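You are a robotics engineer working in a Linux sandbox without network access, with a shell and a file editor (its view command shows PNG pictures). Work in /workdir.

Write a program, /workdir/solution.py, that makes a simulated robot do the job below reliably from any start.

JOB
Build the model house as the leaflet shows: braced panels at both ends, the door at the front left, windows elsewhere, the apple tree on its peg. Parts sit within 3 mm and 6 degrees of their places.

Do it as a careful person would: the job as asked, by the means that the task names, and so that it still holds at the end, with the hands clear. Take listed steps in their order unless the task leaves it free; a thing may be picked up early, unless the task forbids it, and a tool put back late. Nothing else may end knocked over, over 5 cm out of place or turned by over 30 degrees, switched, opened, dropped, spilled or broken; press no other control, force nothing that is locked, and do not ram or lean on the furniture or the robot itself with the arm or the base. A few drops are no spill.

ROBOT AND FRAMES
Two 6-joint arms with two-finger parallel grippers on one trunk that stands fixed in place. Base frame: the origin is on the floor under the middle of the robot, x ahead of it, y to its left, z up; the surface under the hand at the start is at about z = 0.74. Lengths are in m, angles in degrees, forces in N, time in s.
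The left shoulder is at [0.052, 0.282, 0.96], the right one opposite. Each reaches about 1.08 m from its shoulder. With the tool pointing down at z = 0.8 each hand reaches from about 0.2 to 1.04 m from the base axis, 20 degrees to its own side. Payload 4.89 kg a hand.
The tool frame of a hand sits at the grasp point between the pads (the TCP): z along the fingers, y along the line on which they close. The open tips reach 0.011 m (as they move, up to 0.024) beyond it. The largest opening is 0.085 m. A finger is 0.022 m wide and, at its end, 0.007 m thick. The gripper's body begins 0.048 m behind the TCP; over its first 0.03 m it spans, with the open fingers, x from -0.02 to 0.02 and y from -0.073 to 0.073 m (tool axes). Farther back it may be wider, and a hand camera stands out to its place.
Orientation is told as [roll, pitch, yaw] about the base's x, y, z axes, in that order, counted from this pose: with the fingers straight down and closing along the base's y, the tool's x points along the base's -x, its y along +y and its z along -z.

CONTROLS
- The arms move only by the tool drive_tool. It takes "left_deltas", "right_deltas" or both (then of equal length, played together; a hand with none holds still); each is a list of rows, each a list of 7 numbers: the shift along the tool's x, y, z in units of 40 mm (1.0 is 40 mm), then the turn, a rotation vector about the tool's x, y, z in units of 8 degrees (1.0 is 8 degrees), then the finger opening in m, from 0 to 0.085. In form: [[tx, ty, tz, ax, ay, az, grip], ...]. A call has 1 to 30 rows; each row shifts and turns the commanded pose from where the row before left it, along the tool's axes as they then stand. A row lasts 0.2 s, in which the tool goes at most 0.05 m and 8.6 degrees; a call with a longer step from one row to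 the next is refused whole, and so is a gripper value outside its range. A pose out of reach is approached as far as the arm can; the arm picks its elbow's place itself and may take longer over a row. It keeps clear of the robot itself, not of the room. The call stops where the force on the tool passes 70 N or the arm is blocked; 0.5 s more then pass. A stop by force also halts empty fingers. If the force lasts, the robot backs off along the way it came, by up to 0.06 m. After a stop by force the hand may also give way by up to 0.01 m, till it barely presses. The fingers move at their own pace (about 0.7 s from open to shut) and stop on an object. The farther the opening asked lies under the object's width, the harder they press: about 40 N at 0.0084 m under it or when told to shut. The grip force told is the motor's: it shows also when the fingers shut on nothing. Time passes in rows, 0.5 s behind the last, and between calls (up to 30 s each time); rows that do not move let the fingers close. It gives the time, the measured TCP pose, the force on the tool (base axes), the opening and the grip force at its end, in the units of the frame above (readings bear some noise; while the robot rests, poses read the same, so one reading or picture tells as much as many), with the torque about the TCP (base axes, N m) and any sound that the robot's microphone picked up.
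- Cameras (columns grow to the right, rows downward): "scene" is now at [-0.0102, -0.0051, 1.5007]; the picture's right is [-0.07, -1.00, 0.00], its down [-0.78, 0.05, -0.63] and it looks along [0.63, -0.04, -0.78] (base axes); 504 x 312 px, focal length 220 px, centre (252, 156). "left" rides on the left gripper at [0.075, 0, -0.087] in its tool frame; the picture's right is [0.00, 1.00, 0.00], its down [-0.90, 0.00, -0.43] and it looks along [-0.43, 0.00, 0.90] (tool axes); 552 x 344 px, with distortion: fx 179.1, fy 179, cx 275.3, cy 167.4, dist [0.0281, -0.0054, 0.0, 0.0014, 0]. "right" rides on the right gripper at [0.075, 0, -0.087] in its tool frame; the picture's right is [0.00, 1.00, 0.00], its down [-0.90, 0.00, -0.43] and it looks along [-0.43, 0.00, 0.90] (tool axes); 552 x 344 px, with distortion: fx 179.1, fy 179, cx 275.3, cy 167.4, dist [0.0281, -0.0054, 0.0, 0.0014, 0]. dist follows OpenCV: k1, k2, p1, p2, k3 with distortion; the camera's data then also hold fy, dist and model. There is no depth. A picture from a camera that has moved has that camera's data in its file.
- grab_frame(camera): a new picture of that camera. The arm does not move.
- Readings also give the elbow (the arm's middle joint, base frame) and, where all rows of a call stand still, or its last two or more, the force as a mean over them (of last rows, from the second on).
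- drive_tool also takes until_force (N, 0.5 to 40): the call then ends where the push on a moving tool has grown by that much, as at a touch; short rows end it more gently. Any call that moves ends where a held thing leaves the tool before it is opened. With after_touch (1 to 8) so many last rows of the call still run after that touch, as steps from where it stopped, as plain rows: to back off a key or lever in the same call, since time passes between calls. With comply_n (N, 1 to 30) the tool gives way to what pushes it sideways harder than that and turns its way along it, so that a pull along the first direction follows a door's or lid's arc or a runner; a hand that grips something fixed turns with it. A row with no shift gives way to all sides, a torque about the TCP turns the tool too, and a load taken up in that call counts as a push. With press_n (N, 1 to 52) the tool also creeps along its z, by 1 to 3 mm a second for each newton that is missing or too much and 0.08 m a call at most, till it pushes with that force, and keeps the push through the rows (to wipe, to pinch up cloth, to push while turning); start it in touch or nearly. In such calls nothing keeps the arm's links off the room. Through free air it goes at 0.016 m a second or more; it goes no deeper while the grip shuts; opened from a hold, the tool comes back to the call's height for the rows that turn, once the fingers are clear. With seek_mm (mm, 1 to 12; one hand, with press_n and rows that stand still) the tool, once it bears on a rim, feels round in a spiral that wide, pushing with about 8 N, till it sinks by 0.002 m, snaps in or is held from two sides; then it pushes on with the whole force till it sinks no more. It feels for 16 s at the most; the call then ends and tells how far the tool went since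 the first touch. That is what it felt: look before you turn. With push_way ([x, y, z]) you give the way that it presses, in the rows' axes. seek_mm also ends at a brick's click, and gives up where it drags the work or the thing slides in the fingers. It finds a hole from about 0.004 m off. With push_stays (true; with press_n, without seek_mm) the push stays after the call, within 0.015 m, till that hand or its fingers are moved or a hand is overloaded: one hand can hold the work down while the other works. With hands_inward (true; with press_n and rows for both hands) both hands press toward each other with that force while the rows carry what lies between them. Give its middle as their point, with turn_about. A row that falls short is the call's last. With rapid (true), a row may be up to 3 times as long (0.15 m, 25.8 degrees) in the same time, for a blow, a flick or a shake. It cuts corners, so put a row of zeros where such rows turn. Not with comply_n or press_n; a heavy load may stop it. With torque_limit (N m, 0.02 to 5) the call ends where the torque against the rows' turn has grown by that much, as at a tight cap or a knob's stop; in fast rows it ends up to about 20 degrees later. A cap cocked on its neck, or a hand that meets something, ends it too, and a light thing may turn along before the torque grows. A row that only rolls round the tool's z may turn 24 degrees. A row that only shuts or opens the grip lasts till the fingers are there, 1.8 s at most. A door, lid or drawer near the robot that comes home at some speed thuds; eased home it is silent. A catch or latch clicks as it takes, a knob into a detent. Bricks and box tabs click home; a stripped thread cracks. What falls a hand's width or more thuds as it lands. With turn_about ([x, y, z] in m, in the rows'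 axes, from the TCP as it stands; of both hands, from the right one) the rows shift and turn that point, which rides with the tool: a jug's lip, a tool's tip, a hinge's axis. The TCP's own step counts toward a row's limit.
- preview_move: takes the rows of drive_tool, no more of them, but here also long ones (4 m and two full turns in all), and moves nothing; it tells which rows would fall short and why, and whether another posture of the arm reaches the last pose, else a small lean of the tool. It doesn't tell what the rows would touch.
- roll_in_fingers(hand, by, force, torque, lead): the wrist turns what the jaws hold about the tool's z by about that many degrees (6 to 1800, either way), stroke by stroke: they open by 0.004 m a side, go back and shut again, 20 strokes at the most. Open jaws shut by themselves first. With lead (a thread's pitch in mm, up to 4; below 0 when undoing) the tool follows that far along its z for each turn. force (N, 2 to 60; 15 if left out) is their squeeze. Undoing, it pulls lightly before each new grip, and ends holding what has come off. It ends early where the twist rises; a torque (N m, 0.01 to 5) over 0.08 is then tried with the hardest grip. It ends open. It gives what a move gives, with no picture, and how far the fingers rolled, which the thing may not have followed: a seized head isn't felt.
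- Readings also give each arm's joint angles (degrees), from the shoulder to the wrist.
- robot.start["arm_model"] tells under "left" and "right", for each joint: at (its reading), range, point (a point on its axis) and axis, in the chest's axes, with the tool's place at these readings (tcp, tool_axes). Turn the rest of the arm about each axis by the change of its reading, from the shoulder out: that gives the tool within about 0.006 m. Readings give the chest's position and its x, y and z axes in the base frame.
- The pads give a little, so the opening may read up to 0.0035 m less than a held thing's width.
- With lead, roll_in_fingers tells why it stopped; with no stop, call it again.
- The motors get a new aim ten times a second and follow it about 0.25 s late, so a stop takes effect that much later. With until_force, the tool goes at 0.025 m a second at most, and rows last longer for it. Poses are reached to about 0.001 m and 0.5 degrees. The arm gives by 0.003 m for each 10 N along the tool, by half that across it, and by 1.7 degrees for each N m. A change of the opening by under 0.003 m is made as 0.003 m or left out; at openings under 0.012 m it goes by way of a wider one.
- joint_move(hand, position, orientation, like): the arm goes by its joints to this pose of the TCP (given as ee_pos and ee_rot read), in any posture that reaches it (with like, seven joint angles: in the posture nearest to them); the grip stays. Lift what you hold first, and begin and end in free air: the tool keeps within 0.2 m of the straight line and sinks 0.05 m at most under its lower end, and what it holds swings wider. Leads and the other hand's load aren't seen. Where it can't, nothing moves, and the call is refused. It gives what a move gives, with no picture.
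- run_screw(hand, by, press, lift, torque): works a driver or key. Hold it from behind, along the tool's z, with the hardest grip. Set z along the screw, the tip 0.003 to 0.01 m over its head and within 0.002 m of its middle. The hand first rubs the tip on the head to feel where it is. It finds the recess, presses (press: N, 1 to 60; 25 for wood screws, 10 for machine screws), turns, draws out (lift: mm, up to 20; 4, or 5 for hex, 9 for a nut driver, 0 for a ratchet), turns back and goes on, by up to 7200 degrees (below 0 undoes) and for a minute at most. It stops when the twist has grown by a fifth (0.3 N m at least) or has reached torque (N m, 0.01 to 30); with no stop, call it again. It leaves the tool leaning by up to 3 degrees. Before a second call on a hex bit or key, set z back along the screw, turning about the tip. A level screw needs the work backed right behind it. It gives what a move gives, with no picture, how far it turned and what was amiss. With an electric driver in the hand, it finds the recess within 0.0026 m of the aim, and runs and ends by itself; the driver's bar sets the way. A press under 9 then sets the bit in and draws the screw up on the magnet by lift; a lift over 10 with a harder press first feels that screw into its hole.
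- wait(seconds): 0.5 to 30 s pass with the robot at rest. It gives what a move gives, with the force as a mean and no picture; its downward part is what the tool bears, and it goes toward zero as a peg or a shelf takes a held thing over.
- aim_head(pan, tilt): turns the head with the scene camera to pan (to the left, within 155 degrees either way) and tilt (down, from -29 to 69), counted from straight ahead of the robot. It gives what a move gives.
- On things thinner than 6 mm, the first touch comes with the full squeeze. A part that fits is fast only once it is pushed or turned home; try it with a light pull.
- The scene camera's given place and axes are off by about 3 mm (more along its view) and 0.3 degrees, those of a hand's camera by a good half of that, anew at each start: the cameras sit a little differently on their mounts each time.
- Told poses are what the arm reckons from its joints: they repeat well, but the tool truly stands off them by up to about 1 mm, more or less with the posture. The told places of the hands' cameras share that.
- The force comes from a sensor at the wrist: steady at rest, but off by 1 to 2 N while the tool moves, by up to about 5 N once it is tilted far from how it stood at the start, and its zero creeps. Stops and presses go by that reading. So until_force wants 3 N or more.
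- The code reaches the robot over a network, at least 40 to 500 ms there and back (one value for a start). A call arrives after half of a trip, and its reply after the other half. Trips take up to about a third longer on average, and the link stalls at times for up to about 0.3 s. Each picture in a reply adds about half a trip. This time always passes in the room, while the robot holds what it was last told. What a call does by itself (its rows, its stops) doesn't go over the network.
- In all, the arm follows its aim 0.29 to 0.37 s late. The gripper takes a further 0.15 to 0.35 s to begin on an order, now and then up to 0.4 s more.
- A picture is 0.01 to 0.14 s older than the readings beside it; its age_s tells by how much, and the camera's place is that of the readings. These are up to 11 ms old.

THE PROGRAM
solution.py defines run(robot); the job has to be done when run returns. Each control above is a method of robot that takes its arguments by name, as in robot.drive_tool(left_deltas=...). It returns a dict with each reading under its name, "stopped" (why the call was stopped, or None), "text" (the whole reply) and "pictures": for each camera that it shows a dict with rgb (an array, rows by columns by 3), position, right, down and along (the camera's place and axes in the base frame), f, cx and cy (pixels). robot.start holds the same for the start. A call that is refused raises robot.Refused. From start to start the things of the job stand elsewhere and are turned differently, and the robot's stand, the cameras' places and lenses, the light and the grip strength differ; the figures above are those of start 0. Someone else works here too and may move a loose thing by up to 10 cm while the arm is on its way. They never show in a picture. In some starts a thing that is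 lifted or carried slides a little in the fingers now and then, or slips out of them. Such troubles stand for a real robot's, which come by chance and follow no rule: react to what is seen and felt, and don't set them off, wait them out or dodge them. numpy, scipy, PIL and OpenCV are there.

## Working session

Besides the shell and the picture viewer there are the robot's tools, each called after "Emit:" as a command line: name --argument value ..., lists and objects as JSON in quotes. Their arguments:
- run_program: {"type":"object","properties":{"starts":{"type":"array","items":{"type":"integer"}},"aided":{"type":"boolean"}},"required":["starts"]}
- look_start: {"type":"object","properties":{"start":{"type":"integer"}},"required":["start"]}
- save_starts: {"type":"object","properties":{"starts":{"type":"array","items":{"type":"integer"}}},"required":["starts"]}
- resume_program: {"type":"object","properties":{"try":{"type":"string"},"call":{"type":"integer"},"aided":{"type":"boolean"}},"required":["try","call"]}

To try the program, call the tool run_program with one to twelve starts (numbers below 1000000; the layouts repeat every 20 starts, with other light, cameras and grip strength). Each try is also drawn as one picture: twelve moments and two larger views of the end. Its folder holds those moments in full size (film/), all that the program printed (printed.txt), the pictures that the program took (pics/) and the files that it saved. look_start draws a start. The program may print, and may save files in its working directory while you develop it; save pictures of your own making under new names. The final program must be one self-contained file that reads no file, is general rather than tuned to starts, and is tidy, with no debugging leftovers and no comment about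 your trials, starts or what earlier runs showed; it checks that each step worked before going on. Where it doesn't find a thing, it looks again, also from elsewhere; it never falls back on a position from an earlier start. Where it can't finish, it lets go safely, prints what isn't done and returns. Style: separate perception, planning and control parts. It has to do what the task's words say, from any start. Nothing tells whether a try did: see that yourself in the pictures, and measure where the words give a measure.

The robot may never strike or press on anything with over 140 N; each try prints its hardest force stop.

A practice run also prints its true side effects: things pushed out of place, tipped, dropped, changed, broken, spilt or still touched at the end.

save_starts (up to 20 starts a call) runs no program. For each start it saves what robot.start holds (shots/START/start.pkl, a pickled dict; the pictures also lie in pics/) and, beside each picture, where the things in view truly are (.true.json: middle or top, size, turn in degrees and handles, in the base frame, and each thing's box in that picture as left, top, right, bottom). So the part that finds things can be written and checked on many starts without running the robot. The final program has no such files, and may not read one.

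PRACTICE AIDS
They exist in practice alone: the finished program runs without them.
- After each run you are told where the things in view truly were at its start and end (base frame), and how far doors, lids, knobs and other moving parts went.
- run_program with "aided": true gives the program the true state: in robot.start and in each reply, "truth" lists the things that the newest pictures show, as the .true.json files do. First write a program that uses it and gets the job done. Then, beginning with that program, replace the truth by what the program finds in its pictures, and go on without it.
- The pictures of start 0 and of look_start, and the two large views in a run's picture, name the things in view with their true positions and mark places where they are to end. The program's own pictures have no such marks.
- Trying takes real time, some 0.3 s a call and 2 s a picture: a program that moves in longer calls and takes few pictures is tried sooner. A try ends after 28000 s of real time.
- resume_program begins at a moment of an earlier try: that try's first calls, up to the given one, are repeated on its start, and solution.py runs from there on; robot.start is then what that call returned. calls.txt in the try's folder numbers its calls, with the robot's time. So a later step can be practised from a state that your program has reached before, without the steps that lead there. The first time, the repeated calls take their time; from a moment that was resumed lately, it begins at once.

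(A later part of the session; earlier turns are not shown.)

```bash
cd /workdir && cat src/f_job.py
```

```text
class Hands:
    """The skills of the two arms: looking, taking, inserting, setting down and handing over."""

    SURVEY = ((0.50, 0.42, 8), (0.78, 0.45, 5), (0.72, 0.10, 5), (0.50, 0.10, 8))
    # Where a part is lowered in turn while it lands on the edge of its seat: along and across the pads, in mm.
    PROBES = ((0, 0), (-0.4, 0), (0, 0), (-0.8, 0), (0, 0.6), (0, -0.6), (0.7, 0), (-0.7, 0.5), (-0.7, -0.5),
              (0, 0), (-1.4, 0), (0.7, 0.6), (0.7, -0.6), (1.4, 0), (0, 1.3), (0, -1.3), (-2.3, 0), (2.3, 0))

    def __init__(self, robot, scene):
        self.arms = [Arm(robot, "right"), Arm(robot, "left")]
        self.scene = scene
        self.planner = Planner(scene, self.arms)

    def other(self, arm):
        return self.arms[1 - self.arms.index(arm)]

    def travel(self, arm, goal, opening=None, alone=True):
        """Takes a hand to a pose by a safe route, with the other arm out of the way unless it is needed."""
        other = self.other(arm)
        if alone:
            self.park(other)
        route = self.planner.route(arm, goal, [other.hand()])
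        if opening is not None and not arm.load:
            if opening > arm.opening and not arm.near(route[0], 0.002):
                arm.drive(route[:1])
            arm.opening = float(opening)
        arm.go(*route, goal, gently=route[-1][2, 3] > goal[2, 3] + MM)

    def park(self, arm):
        if not arm.near(arm.home, 0.02):
            self.travel(arm, arm.home, alone=False)

    def look(self, arm):
        return arm.look([self.other(arm).hand()])

    def survey(self, shift):
        """Pictures of the whole table from above."""
        views = []
        for arm in self.arms:
            for x, y, pitch in self.SURVEY:
                self.travel(arm, tool_pose((x - shift, (y + shift) * arm.sign, 1.08), (0, pitch, 0)), WIDEST)
                views.append(self.look(arm))
        return views

    def look_around(self, point, distance=0.24, arm=None, **options):
        """Close pictures of a place from several sides, by the arm that can get round it best."""
        nearest = sorted([arm] if arm else self.arms, key=lambda a: np.linalg.norm(point - a.linkage.foot))
        rounds = [(a, list(self.planner.viewpoints(a, point, distance, **options))) for a in nearest]
        arm, tools = max(rounds, key=lambda r: len(r[1]))
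        views = []
        for tool in tools:
            self.travel(arm, tool, WIDEST)
            views.append(self.look(arm))
        return views

    def measure(self, views, *things):
        for thing in things:
            if not self.scene.follow(thing, views):
                raise Mishap(f"the {thing.kind.name} is not where it should be", thing)

    def check_around(self, views, point):
        """Makes sure that the things near a point are still in their places."""
        doubted = [t for t in self.scene.doubted(views) if np.linalg.norm(t.middle() - point) < 0.2]
        doubted = [t for t in doubted if all(t is not arm.load for arm in self.arms)]
        if doubted:
            raise Mishap(f"the {doubted[0].kind.name} has been moved", *doubted)

    def measure_load(self, arm, doubt=1.0):
        """Measures how the part sits in the fingers, and gives the picture; with little doubt only slides count."""
        view = self.look(arm).expect(self.scene.backdrop([arm.load]))
        if self.scene.lost(arm.load, view):
            arm.set_fingers(0)
        arm.load.pose = find_held(arm.load.shape, arm.pose @ arm.hold, view, arm.pose[:3, :3],
                                  carry(arm.pose, arm.grip.contact), doubt, arm.load.kind is TREE)
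        arm.hold = inverse(arm.pose) @ arm.load.pose
        return view

    def take(self, part, move):
        """Grips a part; false if a close look shows that the move has to be planned anew."""
        scene, arm, grip, before = self.scene, move.arm, move.grip, part.pose
        above, views = backed(part.pose @ grip.pose, grip.retreat), []
        for tool in (self.planner.side_view(arm, above), above):
            if tool is not None:
                self.travel(arm, tool, grip.opening)
                views.append(self.look(arm))
        self.measure(views, *scene.carrier(part), part)
        self.check_around(views[-1:], part.middle())
        if np.linalg.norm(part.pose[:3, 3] - before[:3, 3]) > 0.006 or turn_between(part.pose, before) > 6:
            return False
        if not self.planner.hand_fits(scene.relief(scene.with_load(part)).widened(0.001), grip, part.pose @ grip.pose):
            return False
        self.reach_for(arm, part, grip)
        scene.free(part)
        scene.cornered.discard(part)
        return True

    @staticmethod
    def reach_for(arm, part, grip):
        tool = part.pose @ grip.pose
        arm.go(backed(tool, grip.retreat - 0.01))
        if arm.feel(backed(tool, grip.retreat - 0.014), tool, stride=0.005) and not arm.near(tool, 0.003):
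            arm.go(backed(arm.pose, grip.retreat))
            raise Mishap(f"the fingers met something on their way to the {part.kind.name}", part)
        arm.close_on(part, grip)

    @staticmethod
    def lower(arm, goal, entry):
        """Lines the load up just above its seat and lowers it until it bears on something; gives its height then."""
        part, tool = arm.load, goal @ inverse(arm.hold)
        if not (arm.feel(raised(tool, entry + 0.007), stride=0.005)
                or arm.feel(raised(tool, entry + 0.0035), raised(tool, -0.01))):
            raise Mishap(f"nothing bears the {part.kind.name} at its place", part)
        if SEATED < part.pose[2, 3] - goal[2, 3] < entry - 0.003:
            arm.drive([arm.pose] * 8, press_n=7, comply_n=2)
        return part.pose[2, 3] - goal[2, 3]

    def insert(self, arm, seat, twin):
        """Brings the load into its seat, as that twin of its pose."""
        scene, part = self.scene, arm.load
        self.travel(arm, raised(scene.target(seat) @ twin @ inverse(arm.hold), seat.entry + HOVER))
        for count, (along, across) in enumerate(self.PROBES):
            views = [self.measure_load(arm, 0.05 if count else 1.0)]
            self.measure(views, scene.base)
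            self.check_around(views, part.middle())
            goal, tool = scene.target(seat) @ twin, arm.pose
            if scene.relief([part]).clearance(carry(goal @ inverse(arm.hold), hand_cloud(arm.width))) < -0.002:
                raise Mishap(f"the {part.kind.name} hangs askew in the fingers", part)
            offset = along * np.cross(tool[:3, 1], tool[:3, 2] * UP) / max(abs(tool[2, 2]), 0.5) + across * tool[:3, 1]
            if part.pose[2, 3] - goal[2, 3] < seat.entry + 0.004:
                arm.go(raised(tool, goal[2, 3] + seat.entry + 0.01 - part.pose[2, 3]))
            height = self.lower(arm, shifted(goal, MM * offset * (1, 1, 0)), seat.entry)
            if height < SEATED:
                return
            arm.go(raised(arm.pose, max(seat.entry + 0.012 - height, 0.005)))
        raise Mishap(f"the {part.kind.name} does not go into its place", part, scene.base)

    def install(self, part, seat, move):
        scene, arm = self.scene, move.arm
        twin = inverse(scene.target(seat)) @ move.goal
        self.travel(arm, raised(move.goal @ move.grip.pose, max(seat.entry + HOVER, 0.05)), WIDEST)
        self.measure([self.look(arm)], scene.base, *(scene.seated[s] for s in seat.on))
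        if not self.take(part, move):
            return
        self.insert(arm, seat, twin)
        part.pose, scene.seated[seat] = scene.target(seat) @ twin, part
        arm.release()
        self.measure([self.look(arm)], scene.base, part)

    def adjust(self, part, seat, move):
        """Sets a seated part a little way along in its seat, with all that it holds up."""
        arm, way, group = move.arm, move.goal[:3, 3] - part.pose[:3, 3], self.scene.with_load(part)
        self.planner.failures[part, "adjusted"] += 1
        if not self.take(part, move):
            return
        goals = [shifted(member.pose, way) for member in group]
        for _ in range(6):
            arm.go(raised(arm.pose, 0.012))
            self.lower(arm, goals[0], SEATED)
            if np.linalg.norm((part.pose - goals[0])[:2, 3]) < 0.55 * MM:
                break
        for member, goal in zip(group, goals):
            member.pose = goal
        self.scene.seated[seat] = part
        arm.release()

    def put_down(self, arm, goal):
        """Sets the load down on the table."""
        part = arm.load
        self.travel(arm, raised(goal @ inverse(arm.hold), CARRYING_GAP))
        self.measure_load(arm)
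        tool = goal @ inverse(arm.hold)
        if not arm.feel(raised(tool, 0.03), force=8):
            arm.feel(raised(tool, 0.012), raised(tool, -0.008), force=3.5)
        part.pose = shifted(goal, (part.pose[:3, 3] - goal[:3, 3]) * (1, 1, 0))
        arm.release()

    def hand_over(self, part, move):
        """Passes the load of the move's first arm to the second one."""
        giver, taker, grip = move.arm, move.then.arm, move.then.grip
        self.travel(giver, move.goal @ inverse(giver.hold))
        self.measure_load(giver)
        self.travel(taker, backed(part.pose @ grip.pose, grip.retreat + 0.08), grip.opening, alone=False)
        taker.go(backed(part.pose @ grip.pose, grip.retreat), gently=True)
        try:
            giver.set_fingers(0)
            self.measure([self.look(taker)], part)
            self.reach_for(taker, part, grip)
        except Mishap:
            taker.go(backed(taker.pose, 0.08))
            raise
        giver.release(0.08)

    def shift(self, part, move):
        """Carries out a move that ends on the table."""
        if not self.take(part, move):
            return
        if move.then:
            self.hand_over(part, move)
            move = move.then
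        self.put_down(move.arm, move.goal)
        self.measure([self.look(move.arm)], part)

    def drag(self, part, move):
        """Draws a part that can't be gripped a little way along, under the shut fingers."""
        arm, way = move.arm, move.goal[:3, 3] - part.pose[:3, 3]
        self.planner.failures[part, "dragged"] += 1
        self.travel(arm, raised(move.grip.pose, 0.02), 0)
        if arm.feel(raised(move.grip.pose, -0.006), force=3):
            arm.drive([arm.pose, shifted(arm.pose, way)], 0.005, press_n=4, push_way=(-UP @ arm.pose[:3, :3]).tolist())
        arm.go(raised(arm.pose, 0.04))
        raise Mishap(f"the {part.kind.name} had to be drawn into the open", part)

    def unload(self):
        """Sets down whatever the hands hold; where no free place can be reached, right below them."""
        for arm in self.arms:
            if arm.load and self.other(arm).load:
                arm.release(0.08)
            try:
                if arm.load and (goal := self.planner.resting_place(arm)) is not None:
                    self.put_down(arm, goal)
            finally:
                if arm.load:
                    arm.set_down()


class Builder:
    """Does the job step by step, and takes stock whenever a step goes wrong."""

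    SHIFTS = (0.0, 0.12, -0.04)
    MOST_STEPS = 250

    def __init__(self, robot):
        self.scene = Scene()
        self.hands = Hands(robot, self.scene)
        self.planner = self.hands.planner
        self.chores = [self.first_look, *(functools.partial(self.calibrate, arm) for arm in self.hands.arms[::-1]),
                       self.read_rack]
        self.mishaps = []

    def first_look(self):
        """Finds the table and what stands on it."""
        scene, views = self.scene, []
        for shift in self.SHIFTS:
            views += self.hands.survey(shift)
            scene.table = find_table(views)
            if scene.table:
                scene.search(views, fallen=False)
            if all(thing.pose is not None for thing in (scene.leaflet, scene.base, scene.rack)):
                return
        raise Stuck("the base, the rack or the leaflet is not to be seen")

    def calibrate(self, arm):
        """Finds how a hand's camera sits on its mount, from pictures of the base."""
        base = self.scene.base
        views = self.hands.look_around(base.middle(), 0.21, arm, lean=0)
        views += self.hands.look_around(base.middle(), 0.3, arm, yaws=(-90, 0, 90), lean=20)
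        if len(views) < 3:
            return
        for view in views:
            view.expect(self.scene.backdrop([base]))
        mount, pose = find_mount(base.shape, base.pose, views)
        for view in views:
            view.pose = view.told @ mount
        if min(edge_share(base.shape, pose, [view]) for view in views) < 0.5:
            raise Mishap("the base is not where it should be", base)
        arm.mount = mount
        self.scene.move(base, pose)

    def read_rack(self):
        """Finds which panel stands where in the rack."""
        scene = self.scene
        views = self.hands.look_around(scene.rack.middle(), 0.28, lean=20)
        self.hands.measure(views, scene.rack)
        scene.sort_panels(views)

    def search(self):
        """Looks all over the table for what is missing."""
        scene = self.scene
        found, views = [], []
        for shift in self.SHIFTS:
            views += self.hands.survey(shift)
            scene.table = find_table(views) or scene.table
            found += scene.review(views)
            if not scene.missing():
                return self.examine(found)
        if scene.base.pose is not None:
            views = self.hands.look_around(scene.base.middle(), 0.22, yaws=range(-150, 180, 60), lean=-10)
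            found += scene.review(views)
        if scene.missing():
            raise Stuck(f"the {scene.missing()[0].kind.name} is nowhere to be seen")
        return self.examine(found)

    def examine(self, things):
        """Searches anew in close pictures for things that were found somewhere else, until two results agree."""
        scene = self.scene
        for thing in (thing for thing in things if thing.pose is not None):
            for distance in (0.22, 0.19, 0.25):
                before, middle = thing.pose, thing.middle()
                scene.forget(thing)
                scene.review(self.hands.look_around(middle, distance))
                if thing.pose is None or lie_alike(thing.shape, before, thing.pose):
                    break

    def take_stock(self, mishap):
        """Frees the hands and finds out what has changed around the place of a mishap."""
        scene = self.scene
        self.hands.unload()
        place = next((t.middle() for t in mishap.things if t.pose is not None), mishap.place)
        place = np.array([*place[:2], (scene.relief().level(place) + TABLE_Z) / 2])
        found = scene.review(self.hands.look_around(place, 0.27), mishap.things)
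        self.examine(found)

    def advance(self):
        """Brings the next part of the leaflet into place, or does what has to come before that."""
        scene, planner = self.scene, self.planner
        seat = next(s for s in SEATS if s not in scene.seated)
        strays = scene.strays()
        if seat.kind in (RIDGE, TREE) and not strays and self.centre_roof():
            return None
        parts = strays[:1] or sorted((p for p in scene.loose() if p.kind is seat.kind),
                                     key=lambda p: np.linalg.norm(p.middle() - scene.base.middle()))
        for part in parts:
            if part.kind is seat.kind and len(strays) < 2:
                move = planner.direct(part, twins(seat.kind, scene.target(seat)), seat.entry + HOVER, 31)
                if move:
                    return self.attempt(self.hands.install, part, move, seat=seat)
        for part in strays or parts:
            move = planner.rearrangement(part)
            if move:
                return self.attempt(self.hands.shift, part, move)
        for part in strays or parts:
            blocker, drag = planner.blocker(part), planner.dragging(part)
            move = blocker and planner.rearrangement(blocker)
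            if drag and (not move or blocker in scene.seated.values()):
                return self.attempt(self.hands.drag, part, drag)
            if move:
                scene.cornered.add(part)
                return self.attempt(self.hands.shift, blocker, move)
        raise Stuck(f"there is no way to grip the {(strays or parts)[0].kind.name}")

    def centre_roof(self):
        """Inspects the house and sets the roof right, which has play on the gables; false if it lies well."""
        scene = self.scene
        self.inspect()
        seat, roof = next((seat, part) for seat, part in scene.seated.items() if seat.kind is ROOF)
        offsets = np.array([scene.offset(part) for part in scene.with_load(roof)])
        if (np.linalg.norm(offsets, axis=1).max() < 1.5 * MM or np.linalg.norm(offsets.mean(0)) < 0.9 * MM
                or self.planner.failures[roof, "adjusted"] > 4):
            return False
        move = self.planner.direct(roof, np.array([shifted(roof.pose, -offsets.mean(0))]))
        if move:
            self.attempt(self.hands.adjust, roof, move, seat=seat)
        return move is not None

    def attempt(self, skill, part, move, **details):
        """Carries out a move; the planner will shy from its grips and arms if they keep failing."""
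        try:
            skill(part, move=move, **details)
        except Mishap:
            for leg in filter(None, (move, move.then)):
                self.planner.failures.update([(part, leg.grip), (part, leg.arm)])
            raise

    def inspect(self):
        """Looks at the house from all sides, and measures the seated parts that are in sight."""
        scene = self.scene
        views = self.hands.look_around(scene.base.middle() + 0.07 * UP, 0.3, lean=25)
        self.hands.measure(views, scene.base, *(p for p in scene.seated.values() if p not in scene.covered()))

    def sign_off(self):
        """Holds the latest measures against the tolerance."""
        for seat, part in self.scene.seated.items():
            if part not in self.scene.covered() and not self.scene.sits(part, seat):
                raise Stuck(f"the {part.kind.name} sits too far off its place")

    def build(self):
        scene = self.scene
        for _ in range(self.MOST_STEPS):
            try:
                if self.mishaps:
                    self.take_stock(self.mishaps[-1])
                    self.mishaps.pop()
                elif scene.missing() and self.chores[:1] != [self.first_look] and (
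                        not self.chores or scene.base.pose is None or scene.rack.pose is None):
                    self.search()
                elif self.chores:
                    self.chores[0]()
                    self.chores.pop(0)
                elif len(scene.seated) < len(SEATS):
                    self.advance()
                elif not self.centre_roof():
                    return self.sign_off()
            except Mishap as mishap:
                print(f"Looking again: {mishap}.")
                self.mishaps = self.mishaps[-2:] + [mishap]
        raise Stuck("too many steps went wrong")

    def withdraw(self):
        """Leaves both hands empty and clear of the table."""
        for _ in range(3):
            with contextlib.suppress(Mishap):
                self.hands.unload()
                for arm in self.hands.arms:
                    self.hands.park(arm)
                return


def run(robot):
    builder = Builder(robot)
    try:
        builder.build()
        print("The house is built.")
    except (Stuck, robot.Refused) as reason:
        print(f"Stopped: {reason}.")
        for name, count in collections.Counter(s.kind.name for s in SEATS if s not in builder.scene.seated).items():
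            print(f"Not in place: {count} x {name}.")
    finally:
        builder.withdraw()
```

```bash
cd /workdir && cat src/c3_scene.py; cat src/z_debug.py
```

```text
def mismatch(kind, pose, other):
    """Distance and angle between two poses of a part, allowing for the turns in which it looks the same."""
    if kind is TREE:
        angle = tilt_of(inverse(other) @ pose)
    else:
        angle = min(turn_between(pose, twin) for twin in twins(kind, other))
    return np.linalg.norm(carry(pose, kind.shape.middle) - carry(other, kind.shape.middle)), angle


def lie_alike(shape, pose, other):
    """Whether a shape takes up about the same room in two poses."""
    return shape.gap(carry(inverse(other) @ pose, shape.corners)).max() < 0.005


def twins(kind, pose):
    return np.array([pose @ upright(yaw=360 * i / kind.folds) for i in range(kind.folds)])


class Scene:
    """What is known of the things on the table. A thing's pose is None while it is missing."""

    def __init__(self):
        self.rng = np.random.default_rng(0)
        self.table = None
        self.leaflet, self.base, self.rack = (Thing(k.shape, None, k) for k in (LEAFLET, BASE, RACK))
        self.parts = [Thing(seat.kind.shape, None, seat.kind) for seat in SEATS]
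        self.seated = {}
        self.racked = dict(enumerate(p for p in self.parts if p.kind in PANELS))
        self.cornered, self.last_seen = set(), {}

    def things(self, without=()):
        everything = [self.leaflet, self.base, self.rack] + self.parts
        return [t for t in everything if t.pose is not None and t not in without]

    def backdrop(self, without=()):
        return [self.table] + self.things(without)

    def relief(self, without=(), more=()):
        return Relief(self.things(without) + list(more), TABLE_Z)

    def riders(self, thing):
        """The parts that go along when the base or the rack is moved."""
        return list({self.base: self.seated, self.rack: self.racked}.get(thing, {}).values())

    def move(self, thing, pose):
        for rider in self.riders(thing):
            if rider.pose is not None:
                rider.pose = pose @ inverse(thing.pose) @ rider.pose
        thing.pose = pose

    def free(self, part):
        """Takes a part off the lists of seats and slots."""
        self.seated = {seat: p for seat, p in self.seated.items() if p is not part}
        self.racked = {slot: p for slot, p in self.racked.items() if p is not part}

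    def forget(self, thing):
        """Counts a thing as missing, with all that it carries."""
        self.last_seen[thing] = thing.pose
        self.free(thing)
        for gone in [thing, *self.riders(thing)]:
            gone.pose = None

    def carrier(self, part):
        """The base or the rack, as a list, if it carries the part."""
        return [thing for thing in (self.base, self.rack) if part in self.riders(thing)]

    def with_load(self, part):
        """A part and all seated parts that it holds up."""
        seats = [seat for seat, p in self.seated.items() if p is part]
        for seat in SEATS:
            if seat in self.seated and any(holder in seats for holder in seat.on):
                seats.append(seat)
        return [part] + [self.seated[seat] for seat in seats[1:]]

    def missing(self):
        return [thing for thing in [self.base, self.rack] + self.parts if thing.pose is None]

    def loose(self):
        return [p for p in self.parts if p.pose is not None and p not in self.seated.values()]

    def strays(self):
        """The parts that lie on, lean against or are hemmed in by other things, the highest first."""
        parts = [p for p in self.loose()
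                 if p in self.cornered or (not self.carrier(p) and resting(p.shape, p.pose) is None)]
        return sorted(parts, key=lambda p: -p.middle()[2])

    def stands(self, part):
        """Whether a part stands upright on the table, in the rack or in its seat."""
        return bool(self.carrier(part)) or (tilt_of(part.pose) < 1 and abs(part.pose[2, 3] - TABLE_Z) < MM)

    def covered(self):
        """The seated parts that the loft floor or the roof holds in place and shades."""
        lid = max((SEATS.index(seat) for seat in self.seated if seat.kind in (LOFT, ROOF)), default=0)
        return [self.seated[seat] for seat in SEATS[:lid] if seat in self.seated]

    def open_seats(self, kind):
        return [s for s in SEATS if s.kind is kind and s not in self.seated and all(h in self.seated for h in s.on)]

    def target(self, seat):
        """Where a seat's part belongs, going by the parts that are to hold it."""
        pose = self.base.pose @ seat.pose
        holders = [(self.base.pose @ s.pose, self.seated[s]) for s in seat.on if s in self.seated]
        if not holders:
            return pose
        meant = np.array([carry(place, UP * part.shape.high[2]) for place, part in holders])
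        found = np.array([carry(part.pose, UP * part.shape.high[2]) for _, part in holders])
        if len(holders) == 1:
            yaw = wrap(yaw_of(holders[0][1].pose) - yaw_of(holders[0][0]), 180)
        else:
            a, b = ((p - p.mean(0)) @ (1, 1j, 0) for p in (meant, found))
            yaw = np.angle(np.sum(b * a.conj()), deg=True)
        return nudged(pose, np.array([*(found - meant).mean(0)[:2], 0, 0, 0, yaw]), meant.mean(0))

    def follow(self, thing, views):
        """Measures a thing anew near its known pose; false if the pictures don't show it there."""
        for view in views:
            view.expect(self.backdrop([thing]))
        shape, pose = thing.shape, thing.pose
        yaw = float(thing.kind is not TREE)
        if self.carrier(thing):
            spread = [0.8 * MM, 0.8 * MM, 0, 0, 0, 1.5 * yaw]
        elif thing in (self.base, self.rack):
            spread = np.array([0.6 * MM, 0.6 * MM, 0, 0, 0, 0.3]) * len(views)
        elif resting(shape, pose) is not None:
            spread = [3 * MM, 3 * MM, 0, 0, 0, 5 if tilt_of(pose) > 5 else 5 * yaw]
            angles = (0, -30, 30) if thing.kind.folds == 4 and self.stands(thing) else (0,)
            starts = np.array([nudged(pose, np.array([0, 0, 0, 0, 0, a]), thing.middle()) for a in angles])
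            poses = climb(shape, starts, lambda p: judge(shape, p, views, patches=300)[0], spread, self.rng)[0]
            poses = [refine(shape, p, views, spread) for p in [pose, *poses]]
            pose = max(poses, key=lambda p: quality(shape, p, views))
        else:
            spread = [1.5 * MM] * 3 + [2] * 3
        pose = refine(shape, pose, views, spread)
        if not self.shown(shape, pose, views):
            return False
        self.move(thing, pose)
        return all(self.sits(thing, seat, 4.5 * MM) for seat, part in self.seated.items() if part is thing)

    def sits(self, part, seat, tolerance=2.7 * MM):
        distance, angle = mismatch(part.kind, part.pose, self.base.pose @ seat.pose)
        return distance < tolerance and angle < 5

    def offset(self, part):
        """How far a seated part lies off its place."""
        seat = next(seat for seat, p in self.seated.items() if p is part)
        return (part.pose - self.base.pose @ seat.pose)[:3, 3]

    @staticmethod
    def shown(shape, pose, views):
        """Whether colours and edges agree with a pose, or too little of it is in sight to tell."""
        evidence, sight = judge(shape, pose, views, new=False, patches=1500)
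        edges = edge_share(shape, pose, views)
        return sight < 0.12 or (edges > 0.45 and evidence > sight * min(0.1, 0.7 - edges))

    @staticmethod
    def lost(part, view):
        """Whether a picture leaves doubt that a part is still in the fingers."""
        evidence, sight = judge(part.shape, part.pose, [view], new=False, patches=600)
        return evidence < 0.5 * sight

    def doubted(self, views):
        """The things whose colours the pictures don't show at their places."""
        for view in views:
            view.expect(self.backdrop())
        verdicts = [(t, *judge(t.shape, t.pose, views, new=False, patches=600))
                    for t in self.things([self.leaflet, *self.covered()])]
        return [thing for thing, evidence, sight in verdicts if sight > 0.4 and evidence < 0.05 * sight]

    def with_riders(self, thing):
        """One shape for the base or the rack with all that it carries."""
        if thing is self.rack:
            load = [(BRACED.shape, SLOTS[slot]) for slot in self.racked]
        else:
            load = [(seat.kind.shape, seat.pose) for seat in self.seated if thing is self.base]
        solids = [Solid(carry(pose, s.points) / MM, s.material) for shape, pose in load for s in shape.solids]
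        return Shape(thing.shape.solids + solids) if solids else thing.shape

    def berths(self, kind):
        """Poses that a dropped part is apt to fall into: its open seats and the empty slots of the rack."""
        poses = [self.target(seat) for seat in self.open_seats(kind)] if self.base.pose is not None else []
        if kind in PANELS and self.rack.pose is not None:
            poses += [self.rack.pose @ slot @ frame(turn(X, lean), MM * UP)
                      for index, slot in enumerate(SLOTS) if index not in self.racked for lean in (-13, 0, 13)]
        return poses

    def locate(self, thing, views, fallen):
        """Searches the pictures for a missing thing; a fallen one need not stand upright."""
        for view in views:
            view.expect(self.backdrop([thing]))
        shape = self.with_riders(thing)
        poses = [find_standing(thing.kind, shape, views, self.table, self.rng)]
        hints = [self.last_seen[thing]] if thing in self.last_seen else []
        if thing not in self.parts:
            poses += [refine(shape, hint, views, [0.002, 0.002, 0, 0, 0, 1]) for hint in hints]
        elif fallen:
            poses += [refine(shape, hint, views, [0.002] * 3 + [3] * 3) for hint in hints + self.berths(thing.kind)]
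            poses.append(find_fallen(shape, views, self.table, self.relief([thing]), self.rng))
        poses = [p for p in poses if p is not None and carry(p, shape.corners)[:, 2].min() > TABLE_Z - 0.005]
        if not poses:
            return False
        pose = max(poses, key=lambda p: quality(shape, p, views))
        evidence, sight = judge(shape, pose, views, patches=1500)
        if evidence < 0.2 + 0.1 * sight or edge_share(shape, pose, views) < 0.36:
            return False
        thing.pose = pose
        if thing is self.rack:
            for slot, panel in self.racked.items():
                panel.pose = pose @ SLOTS[slot]
        if thing is self.base:
            for seat, part in self.seated.items():
                part.pose = pose @ seat.pose
        return True

    def search(self, views, fallen=True):
        """Looks for all missing things, the large ones first, and gives those that were found."""
        order = [self.leaflet, self.base, self.rack] + sorted(self.parts, key=lambda p: -p.shape.radius)
        found = [thing for thing in order
                 if thing.pose is None and not self.carrier(thing) and self.locate(thing, views, fallen)]
        for part in self.parts:
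            if part in found:
                self.settle(part)
        return found

    def review(self, views, suspects=()):
        """Brings the scene up to date with some pictures, and gives the things that had to be searched for.

        What is missing comes first, since it may hide other things; suspects are measured in any case.
        """
        if not views:
            return []
        found = self.search(views)
        for thing in (self.base, self.rack):
            if thing.pose is not None and not self.follow(thing, views) and (
                    thing in suspects or thing in self.doubted(views)):
                self.forget(thing)
                found += self.search(views)
        doubted, missing = self.doubted(views), self.missing()
        for part in self.parts[::-1]:
            if part.pose is not None and part not in found and part in [*suspects, *doubted]:
                if not self.follow(part, views):
                    self.forget(part)
                    doubted = self.doubted(views)
        return found + (self.search(views) if self.missing() != missing else [])

    def settle(self, part):
        """Works out from a part's pose whether it rests on the table or sits in its seat."""
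        level = resting(part.shape, part.pose)
        part.pose = part.pose if level is None else level
        for seat in self.open_seats(part.kind) if self.base.pose is not None else ():
            if self.sits(part, seat):
                part.pose = upright(*part.pose[:2, 3], TABLE_Z + seat.pose[2, 3], yaw_of(part.pose))
                self.seated[seat] = part

    def sort_panels(self, views):
        """Tells by their printed faces which panel stands in which slot of the rack."""
        panels, poses = list(self.racked.values()), [self.rack.pose @ SLOTS[slot] for slot in self.racked]
        for view in views:
            view.expect(self.backdrop())
        merits = np.array([judge(p.shape, np.array(poses), views, new=False, patches=1500)[0] for p in panels])
        chosen = linear_sum_assignment(merits.T, maximize=True)[1]
        self.racked = {slot: panels[i] for slot, i in zip(self.racked, chosen)}
        for panel, pose in zip(self.racked.values(), poses):
            panel.pose = pose
        for panel in panels:
            self.follow(panel, views)


# ---- development hooks (never part of the final program) ----
import json, time, traceback, pickle, os
np.set_printoptions(precision=2, suppress=True, linewidth=200)
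_log = open('log.txt', 'w'); _st = dict(n=0, clock=0, truth=None, force={}, b=None, t0=time.time(), calls=0, mis=[])
def log(*a):
    _log.write('%6.1f ' % _st['clock'] + ' '.join(map(str, a)) + '\n'); _log.flush()
def print(*a): log('PRINT', *a); _st['mis'].append(' '.join(a))
def pp(p): return 'None' if p is None else '(%.1f %.1f %.1f y%.1f t%.1f)' % (*(p[:3, 3] * 1000), yaw_of(p), tilt_of(p))
def dd(a, b):
    d = inverse(a) @ b; return 'd[%.1f %.1f %.1f|%.1f %.1f %.1f]' % (*(d[:3, 3] * 1000), *turn_vector(d[:3, :3]))
def true_near(th):
    if not _st['truth'] or th.pose is None: return ''
    c = th.middle(); T = [t for t in _st['truth'] if {'ridge': 'iris'}.get(th.kind.name.split()[0], th.kind.name.split()[0]) in t['name']]
    if not T: return ''
    t = min(T, key=lambda t: np.linalg.norm(c - t['centre']))
    return 'TRUE %s y%.0f t%s' % (np.round((np.array(t['centre']) - c) * 1000, 1), wrap(t.get('yaw', 0) - yaw_of(th.pose), 360 / th.kind.folds), t.get('tilt'))
def hook(cls, name):
    def deco(f):
        orig = getattr(cls, name) if not isinstance(cls, dict) else cls[name]
        def w(*a, **k): return f(orig, *a, **k)
        if isinstance(cls, dict): cls[name] = w
        else: setattr(cls, name, staticmethod(w) if isinstance(cls.__dict__[name], staticmethod) else w)
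    return deco
def snap():
    B = _st['b']; s = B.scene
    every = [s.leaflet, s.base, s.rack] + s.parts
    return dict(poses=[t.pose for t in every], table=None if s.table is None else (s.table.pose, s.table.shape.high),
                seated={SEATS.index(k): s.parts.index(v) for k, v in s.seated.items()}, racked={k: s.parts.index(v) for k, v in s.racked.items()},
                arms=[(a.pose, a.width, a.mount, a.hold, s.parts.index(a.load) if a.load else None) for a in B.hands.arms], truth=_st['truth'], call=_st.get('calls'),
                mishaps=[(str(m), [every.index(t) for t in m.things], m.place) for m in B.mishaps])
class Spy:
    def __init__(s, r): s._r = r; s.start = r.start; s.Refused = r.Refused; _st['truth'] = r.start.get('truth')
    def __getattr__(s, n):
        f = getattr(s._r, n)
        def w(**k):
            r = f(**k); _st['clock'] = r.get('clock', _st['clock']); _st['truth'] = r.get('truth', _st['truth']); _st['reply'] = r; _st['calls'] += 1
            _st['force'].update({a: (r[a + '_force'], r[a + '_moment']) for a in ('left', 'right') if a + '_force' in r})
            if n == 'grab_frame':
                p = r['pictures'][k['camera']]; _st['n'] += 1
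                cv2.imwrite('p%03d.png' % _st['n'], np.asarray(p['rgb'], np.uint8)[:, :, ::-1])
                pickle.dump(dict({a: b for a, b in p.items() if a != 'rgb'}, side=k['camera'], state=snap()), open('p%03d.pkl' % _st['n'], 'wb'))
            elif r.get('stopped') and 'changed by as much' not in r['stopped'] or 'press_n' in k or r.get('sound') or 'short' in r.get('text', ''):
                log('   CALL', _st['calls'], [a for a in k if 'deltas' not in a], (r.get('stopped') or '')[:110], r.get('sound') or '', [l[:200] for l in r['text'].split('\n') if 'short' in l][:1] or '')
            return r
        return w
@hook(Builder, '__init__')
def _(o, self, robot): _st['b'] = self; o(self, robot if isinstance(robot, Spy) else Spy(robot))
@hook(Scene, 'locate')
def _(o, self, th, views, *a, **k):
    t = time.time(); r = o(self, th, views, *a, **k)
    log('locate', th.kind.name, r, 'p%d' % _st['n'], *((pp(th.pose), np.array(judge(th.shape, th.pose, views, patches=1500)), 'e%.2f' % edge_share(th.shape, th.pose, views), true_near(th)) if r else ()), '%.0fs' % (time.time() - t)); return r
@hook(Scene, 'follow')
def _(o, self, th, views, *a, **k):
    b = th.pose; r = o(self, th, views, *a, **k)
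    log('  follow', th.kind.name, r, 'p%d' % _st['n'], dd(b, th.pose), np.array(judge(th.shape, th.pose, views, new=False, patches=1500)), 'e%.2f' % edge_share(th.shape, th.pose, views), true_near(th)); return r
@hook(globals(), 'find_mount')
def _(o, s, p, views):
    r = o(s, p, views); log('mount', len(views), dd(np.eye(4), r[0]), pp(r[1])); return r
@hook(Hands, 'measure_load')
def _(o, self, arm, *a):
    b = arm.load.pose; r = o(self, arm, *a); R = arm.pose[:3, :3].T; p = arm.load.pose; d = R @ (p[:3, 3] - b[:3, 3]) * 1000
    log('  SLID' if np.linalg.norm(d) > 2.5 else '  held', 'p%d' % _st['n'], d, R @ turn_vector(p[:3, :3] @ b[:3, :3].T), 'w%.4f' % arm.width, np.array(judge(arm.load.shape, p, [r], new=False, patches=1500)), 'e%.2f' % edge_share(arm.load.shape, p, [r]), true_near(arm.load)); return r
@hook(Hands, 'lower')
def _(o, arm, goal, *a, **k):
    r = o(arm, goal, *a, **k); log('  lower', dd(goal, arm.load.pose), 'F', *_st['force'].get(arm.side)); return r
@hook(Builder, 'attempt')
def _(o, self, skill, part, move, **k):
    def leg(m, pose): return '%s g%s w%.0f lean %.0f>%.0f' % (m.arm.side, np.round(m.grip.pose[:3, 3] * 1000), m.grip.width * 1000, lean_of(pose @ m.grip.pose), lean_of(m.goal @ m.grip.pose))
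    log('DO', skill.__name__, SEATS.index(k['seat']) if k else pp((move.then or move).goal), part.kind.name, leg(move, part.pose), leg(move.then, move.goal) if move.then else '', 'p%d' % _st['n'], 'real %.0f' % (time.time() - _st['t0'])); return o(self, skill, part, move, **k)
@hook(Builder, 'inspect')
def _(o, self):
    o(self); s = self.scene
    log('ROOF', *('%s:%s' % (v.kind.name[:2], np.round(s.offset(v) @ s.base.pose[:3, :2] * 1000, 1)) for v in s.seated.values() if v not in s.covered()))
@hook(Builder, 'sign_off')
def _(o, self):
    s = self.scene
    log('FINAL', *('%s:%.1f/%.0f' % (k.kind.name[:2], *np.multiply(mismatch(k.kind, v.pose, s.base.pose @ k.pose), (1000, 1))) for k, v in s.seated.items())); o(self)
@hook(globals(), 'run')
def _(o, robot):
    import builtins
    try: o(robot)
    except Exception as e:
        log(''.join('%s:%d ' % (f.name, f.lineno) for f in traceback.extract_tb(e.__traceback__) if f.name not in 'w_'), repr(e)[:300]); builtins.print('EXC', repr(e)[:200])
    builtins.print(len(_st['mis']) - 1, 'mishaps;', _st['mis'][-1:], 'seated', len(_st['b'].scene.seated), 'real %.0f' % (time.time() - _st['t0']))
```

```bash
cd /workdir && cat src/c_perception.py; cat src/b2_colours.py
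```

```text
# =============================================================================
# Perception
# =============================================================================

GAMMA = 1.9
DOUBT = 2.5
BURNT_OUT = np.log(248 + 8)
COLOUR_GRID = ((-3.0, 0.1, 40), (-1.1, 0.03, 100), (-2.1, 0.03, 110))


class Thing:
    """A shape at a pose in the base frame."""

    def __init__(self, shape, pose, kind=None):
        self.shape, self.pose, self.kind = shape, pose, kind

    def middle(self):
        return carry(self.pose, self.shape.middle)


class View:
    """One picture with its camera, and what the known things should look like in it."""

    _rays = {}

    def __init__(self, picture, mount, own):
        self.rgb = np.asarray(picture["rgb"], np.float32)
        self.light = (self.rgb / 255) ** np.float32(GAMMA)
        self.size = np.array(self.rgb.shape[1::-1])
        self.focal = np.array([picture["f"], picture.get("fy", picture["f"])], float)
        self.centre = np.array([picture["cx"], picture["cy"]], float)
        self.lens = np.array(picture.get("dist", np.zeros(5)), float)
        axes = np.array([picture[key] for key in ("right", "down", "along")], float).T
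        self.told = frame(Rotation.from_matrix(axes).as_matrix(), picture["position"])
        self.pose = self.told @ mount
        self.own = own
        self.likeness = colour_likeness(self.rgb)
        self.best = self.likeness.max(-1)
        self.lenient = (self.likeness + cv2.dilate(self.likeness, np.ones((3, 3), np.uint8))) / 2
        self.depth = self.label = self._bar = None

    def pixels(self, points):
        """Pixels of points that are given in the camera's frame."""
        depth = np.maximum(points[..., 2], 0.002)
        x, y = np.clip(points[..., 0] / depth, -2, 2), np.clip(points[..., 1] / depth, -2, 2)
        k1, k2, p1, p2, k3 = self.lens
        r = x * x + y * y
        gain = 1 + r * (k1 + r * (k2 + r * k3))
        bent = (x * gain + 2 * p1 * x * y + p2 * (r + 2 * x * x), y * gain + 2 * p2 * x * y + p1 * (r + 2 * y * y))
        return np.stack(bent, -1) * self.focal + self.centre

    def rays(self):
        """The ray of every pixel in the camera's frame, of unit depth."""
        key = (*self.size, *self.focal, *self.centre, *self.lens)
        if key not in View._rays:
            grid = np.dstack(np.meshgrid(*map(np.arange, self.size))).astype(float)
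            rays = np.dstack([(grid - self.centre) / self.focal, np.ones(grid.shape[:2])])
            for _ in range(8):
                rays[..., :2] += (grid - self.pixels(rays)) / self.focal
            View._rays[key] = rays.astype(np.float32)
        return View._rays[key]

    def inside(self, pixels, margin=0):
        return np.all((pixels >= margin) & (pixels <= self.size - 1 - margin), axis=-1)

    def cells(self, pixels):
        """Row and column of the nearest pixels, for indexing."""
        index = np.clip(np.rint(pixels).astype(int), 0, self.size - 1)
        return index[..., 1], index[..., 0]

    def sample(self, pixels):
        return cv2.remap(self.light, pixels.astype(np.float32), None, cv2.INTER_CUBIC,
                         borderMode=cv2.BORDER_REPLICATE)

    def expect(self, things):
        """Draws the depth and material that the given things and the robot itself should show."""
        self.depth = np.full(self.rgb.shape[:2], 3, np.float32)
        self.label = np.full(self.rgb.shape[:2], UNKNOWN, np.uint8)
        for thing in list(things) + self.own:
            self.draw(thing)
        return self

    def draw(self, thing):
        self._bar = None
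        placed = inverse(self.pose) @ thing.pose
        origin, back = inverse(placed)[:3, 3], placed[:3, :3].astype(np.float32)
        for solid in thing.shape.solids:
            corners = carry(placed, solid.points)
            if corners[:, 2].max() < 0.01:
                continue
            pixels = self.pixels(corners)
            margin = 3 + 0.05 * np.ptp(pixels, axis=0).max()
            low = np.maximum(pixels.min(0) - margin, 0).astype(int)
            high = np.minimum(pixels.max(0) + margin + 1, self.size).astype(int)
            if np.any(high <= low):
                continue
            window = np.s_[low[1]:high[1], low[0]:high[0]]
            local = self.rays()[window] @ back
            way = solid.hit(origin, local)
            nearer = way < self.depth[window]
            self.depth[window][nearer] = way[nearer]
            self.label[window][nearer] = thing.shape.painted(
                origin + local[nearer] * way[nearer, None], solid.material)

    def bar(self):
        """The likeness that a material must beat at each pixel to count as something new there."""
        if self._bar is None:
            self._bar = self.best - DOUBT
            for shift in ((0, 0), (2, 0), (-2, 0), (0, 2), (0, -2)):
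                label = np.roll(self.label, shift, (0, 1))
                known = np.take_along_axis(self.likeness, label[..., None], 2)[..., 0]
                self._bar = np.maximum(self._bar, np.where(label >= PAPER, self.best, known))
        return self._bar


def colour_features(logs):
    """Brightness and two hues, from the logarithms of red, green and blue."""
    red, green, blue = np.moveaxis(logs, -1, 0)
    return np.stack([(red + green + blue) / 3, red - green, blue - green], -1)


def table_colour(logs):
    """The colour features of the table top in a picture; all other colours are told relative to them."""
    red, green, blue = np.moveaxis(logs, -1, 0)
    table = (blue - red > 0.12) & (blue - red < 0.8) & (blue - green < 0.3) & (green > 4.3) & (blue < BURNT_OUT)
    return np.median(colour_features(logs[table]), axis=0) if table.sum() > 200 else np.float32([5.05, -0.17, 0.11])


@functools.cache
def colour_table():
    """Log-likelihood of every material on a grid of colour features."""
    axes = [np.float32(low + step * np.arange(count)) for low, step, count in COLOUR_GRID]
    table = np.full([len(a) for a in axes] + [UNKNOWN + 1], -6, np.float32)
    for material, tones in COLOURS.items():
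        density = np.exp(-6)
        for share, mean, spread in tones:
            far = sum(((a - m) / s) ** 2 for a, m, s in zip(np.ix_(*axes), mean, spread))
            density = density + 0.07 * share / np.prod(spread) * (1 + far / 6) ** -4.5
        table[..., material] = np.log(density)
    return table


def colour_likeness(rgb):
    """Log-likelihood of every pixel's colour under every material; a burnt-out channel may truly be brighter."""
    logs = np.log(cv2.GaussianBlur(rgb, (0, 0), 0.6) + 8)
    low, step, count = np.float32(COLOUR_GRID).T
    low = low + table_colour(logs[::3, ::3])

    def look_up(values):
        cells = np.clip((colour_features(values) - low) / step + 0.5, 0, count - 1).astype(int)
        return colour_table()[cells[..., 0], cells[..., 1], cells[..., 2]]

    likeness, glare = look_up(logs), logs.max(-1) > BURNT_OUT
    burnt = logs[glare]
    likeness[glare] = functools.reduce(np.maximum, (
        look_up(burnt + (burnt > BURNT_OUT) * np.float32(excess))
        for excess in itertools.product((0, 0.06, 0.12, 0.18, 0.24), (0, 0.06, 0.12, 0.18), (0, 0.06))))
    return likeness


def trace_edges(view, shape, placed, reach):
    """Finds the shape's visible edges in the picture, near where the pose (camera frame) puts them.

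    Gives the edge points, their normals and found places in the picture, and their weights;
    a weight of zero marks an edge that should show but doesn't.
    """
    points, along, one, two = shape.outline
    eye = inverse(placed)[:3, 3]
    sight = unit(eye - points)
    facing_one, facing_two = np.sum(one * sight, 1), np.sum(two * sight, 1)
    front, back = np.maximum(facing_one, facing_two), np.minimum(facing_one, facing_two)
    sharp = np.sum(one * two, 1) < 0.5
    rise = (inverse(placed) @ inverse(view.pose))[:3, 2]
    shade = (one - two) @ rise
    rim = (front > 0) & (back <= 0)
    crease = sharp & (back > 0.2) & (np.abs(shade) > 0.6)
    in_camera = carry(placed, points)
    pixels = view.pixels(in_camera)
    keep = (rim | crease) & view.inside(pixels, reach + 4) & (in_camera[:, 2] > 0.02)
    keep &= np.abs(np.sum(along * sight, 1)) < 0.95
    keep[keep] = shape.hit(eye, points[keep] - eye, 0.1 * MM)[0] > 0.995
    points, along, one, two, sight, pixels, rim, shade, depth = (
        a[keep] for a in (points, along, one, two, sight, pixels, rim, shade, in_camera[:, 2]))
    if not len(points):
        return points, pixels, pixels, np.zeros(0)

    across = unit(np.cross(along, sight))
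    outward = np.where(rim, np.sum(across * (one + two), 1), -np.sum(across * (one - two), 1) * shade)
    across *= np.sign(outward)[:, None] * (depth / view.focal[0])[:, None]
    tangent = unit(view.pixels(carry(placed, points + MM * along)) - pixels)
    normal = tangent[:, ::-1] * (1, -1)
    normal *= np.sign(np.sum(normal * (view.pixels(carry(placed, points + across)) - pixels), 1))[:, None]

    materials, clear = [], np.ones(len(points), bool)
    for side in (-1.2, 1.2):
        way, own = shape.hit(eye, points + side * across - eye)
        cell = view.cells(pixels + side * normal)
        materials.append(np.where(way * depth < view.depth[cell] + MM, own, view.label[cell]))
        clear &= view.depth[view.cells(pixels + 2 * side * normal)] > depth - 0.006
    inner, outer = materials
    alike = inner == outer
    clear &= (view.depth[view.cells(pixels)] > depth - 0.002) & ~(alike & rim)
    points, pixels, normal, tangent, inner, outer, alike = (
        a[clear] for a in (points, pixels, normal, tangent, inner, outer, alike))
    if not len(points):
        return points, pixels, pixels, np.zeros(0)

    steps = np.arange(-reach - 2, reach + 2.1, 0.5)
    line = pixels[:, None] + steps[:, None] * normal[:, None]
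    colours = sum(view.sample(line + s * tangent[:, None]) for s in (-0.6, 0.6)) / 2
    slope = colours[:, 2:] - colours[:, :-2]
    strength = np.linalg.norm(slope, axis=2)[:, 2:-2]
    contrast = 116 * strength / (np.abs(colours.mean(2))[:, 3:-3] + 0.01) ** (1 - 1 / GAMMA)
    rows, columns = view.cells(line)
    likeness = view.likeness
    lead = likeness[rows, columns, inner[:, None]] - likeness[rows, columns, outer[:, None]]
    fits = np.clip((lead[:, :-6] - lead[:, 6:]) / 3, 0, 1)
    fits = np.where(alike[:, None], np.where(slope.sum(2)[:, 2:-2] < 0, 1, 0.6), fits)
    peak = (strength[:, 1:-1] >= strength[:, :-2]) & (strength[:, 1:-1] > strength[:, 2:])
    offsets = steps[4:-4]
    merit = peak * fits[:, 1:-1] * np.minimum(contrast[:, 1:-1], 40) * np.exp(-0.5 * (offsets / reach) ** 2)
    best, index = merit.argmax(1), np.arange(len(points))
    before, top, after = (strength[index, best + k] for k in range(3))
    found = offsets[best] + 0.25 * (before - after) / np.minimum(before - 2 * top + after, -1e-6)
    weight = np.clip((merit[index, best] - 3) / 20, 0, 1) * np.where(alike, 0.4, 1)
    return points, normal, pixels + found[:, None] * normal, weight


def match_edges(shape, views, place, spread, reaches):
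    """Finds the values with which place(values), the shape's pose in each camera, fits the edges.

    spread is how far each value is expected to lie from zero.
    """
    spread = np.asarray(spread, float)
    scaled = np.zeros(len(spread))
    for reach in reaches:
        traces = [trace_edges(v, shape, p, reach) for v, p in zip(views, place(scaled * spread))]
        weight = np.concatenate([t[3] for t in traces])

        def misses(values):
            return np.concatenate([np.sum(normal * (view.pixels(carry(placed, points)) - found), 1)
                                   for view, placed, (points, normal, found, _)
                                   in zip(views, place(values * spread), traces)])

        miss = misses(scaled)
        slopes = np.array([(misses(scaled + 0.01 * e) - miss) / 0.01 for e in np.eye(len(spread))]).T
        step = np.zeros(len(spread))
        for scale in (0.6, 0.4, 0.3, 0.25, 0.25):
            trust = weight / (1 + ((miss + slopes @ step) / (scale * reach)) ** 2) ** 2 / 0.5 ** 2
            normal_matrix = slopes.T @ (trust[:, None] * slopes) + np.eye(len(spread))
            step = -np.linalg.solve(normal_matrix, slopes.T @ (trust * miss) + scaled)
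        scaled += step
    return scaled * spread


def refine(shape, pose, views, spread, axes=np.eye(3), pivot=None, reaches=(3, 2, 1.5)):
    """The pose that fits the pictures' edges; spread bounds shift and turn along the given axes."""
    pivot = carry(pose, shape.middle) if pivot is None else pivot
    cameras = [inverse(view.pose) for view in views]
    free = np.flatnonzero(spread)

    def moved(values):
        step = np.zeros(6)
        step[free] = values
        return nudged(pose, np.concatenate([axes @ step[:3], axes @ step[3:]]), pivot)

    def place(values):
        placed = moved(values)
        return [camera @ placed for camera in cameras]

    return moved(match_edges(shape, views, place, np.asarray(spread)[free], reaches))


def edge_share(shape, pose, views):
    """The share of the shape's visible edges that the pictures show right where the pose puts them.

    Edges of all directions have the same say, however short they are.
    """
    shown, expected = np.eye(2), 2 * np.eye(2)
    for view in views:
        placed = inverse(view.pose) @ pose
        points, normal, found, weight = trace_edges(view, shape, placed, 1.5)
        hits = (weight > 0) & (np.abs(np.sum(normal * (view.pixels(carry(placed, points)) - found), 1)) < 0.8)
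        shown, expected = shown + normal[hits].T @ normal[hits], expected + normal.T @ normal
    return np.trace(np.linalg.solve(expected, shown)) / 2


# Tones of each material: share, mean and spread of brightness and two hues (see colour_features).
COLOURS = {
    TABLE: [(0.09, (-0.22, -0.02, 0.01), (0.13, 0.02, 0.02)),
            (0.50, (0.00, 0.00, 0.00), (0.09, 0.02, 0.02)),
            (0.41, (0.05, 0.00, 0.00), (0.09, 0.02, 0.02))],
    TIMBER: [(0.36, (-1.71, 0.67, -1.03), (0.26, 0.05, 0.21)),
             (0.33, (-1.16, 0.59, -0.75), (0.22, 0.03, 0.12)),
             (0.32, (-0.92, 0.52, -0.52), (0.21, 0.04, 0.09))],
    PLASTER: [(0.08, (-0.46, 0.30, -0.40), (0.30, 0.03, 0.06)),
              (0.32, (-0.18, 0.23, -0.30), (0.20, 0.03, 0.03)),
              (0.59, (0.26, 0.23, -0.27), (0.14, 0.03, 0.03))],
    WOOD: [(0.43, (-0.51, 0.39, -0.59), (0.17, 0.03, 0.08)),
           (0.57, (-0.14, 0.36, -0.47), (0.20, 0.03, 0.04))],
    THATCH: [(0.34, (-0.62, 0.35, -0.86), (0.14, 0.03, 0.11)),
             (0.66, (-0.30, 0.33, -0.66), (0.14, 0.03, 0.06))],
    GREEN: [(0.22, (-1.30, -0.58, -0.97), (0.23, 0.19, 0.21)),
            (0.54, (-0.84, -0.30, -0.90), (0.18, 0.11, 0.32)),
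            (0.24, (-0.50, -0.26, -0.97), (0.14, 0.03, 0.08))],
    STONE: [(0.14, (-0.70, 0.22, -0.19), (0.36, 0.03, 0.04)),
            (0.86, (0.06, 0.21, -0.16), (0.14, 0.03, 0.03))],
    SLATE: [(0.20, (-1.68, -0.22, 0.03), (0.28, 0.12, 0.05)),
            (0.80, (-0.87, 0.04, -0.05), (0.21, 0.04, 0.03))],
    BRICK: [(0.59, (-1.12, 0.84, -0.72), (0.19, 0.04, 0.14)),
            (0.41, (-0.84, 0.69, -0.44), (0.27, 0.09, 0.11))],
    BLUE: [(0.32, (-0.89, -0.13, 0.25), (0.31, 0.16, 0.09)),
           (0.68, (-1.00, -0.83, 0.41), (0.16, 0.20, 0.03))],
    PURPLE: [(1.00, (-0.58, 0.51, 0.71), (0.23, 0.13, 0.16))],
    BLACK: [(0.46, (-2.30, 0.02, -0.07), (0.37, 0.17, 0.14)),
            (0.54, (-1.71, 0.12, -0.08), (0.29, 0.06, 0.06))],
    PAPER: [(0.12, (-0.66, 0.29, -0.43), (0.23, 0.09, 0.21)),
            (0.25, (-0.25, 0.19, -0.18), (0.17, 0.03, 0.04)),
            (0.63, (0.28, 0.18, -0.15), (0.14, 0.03, 0.03))],
}
```

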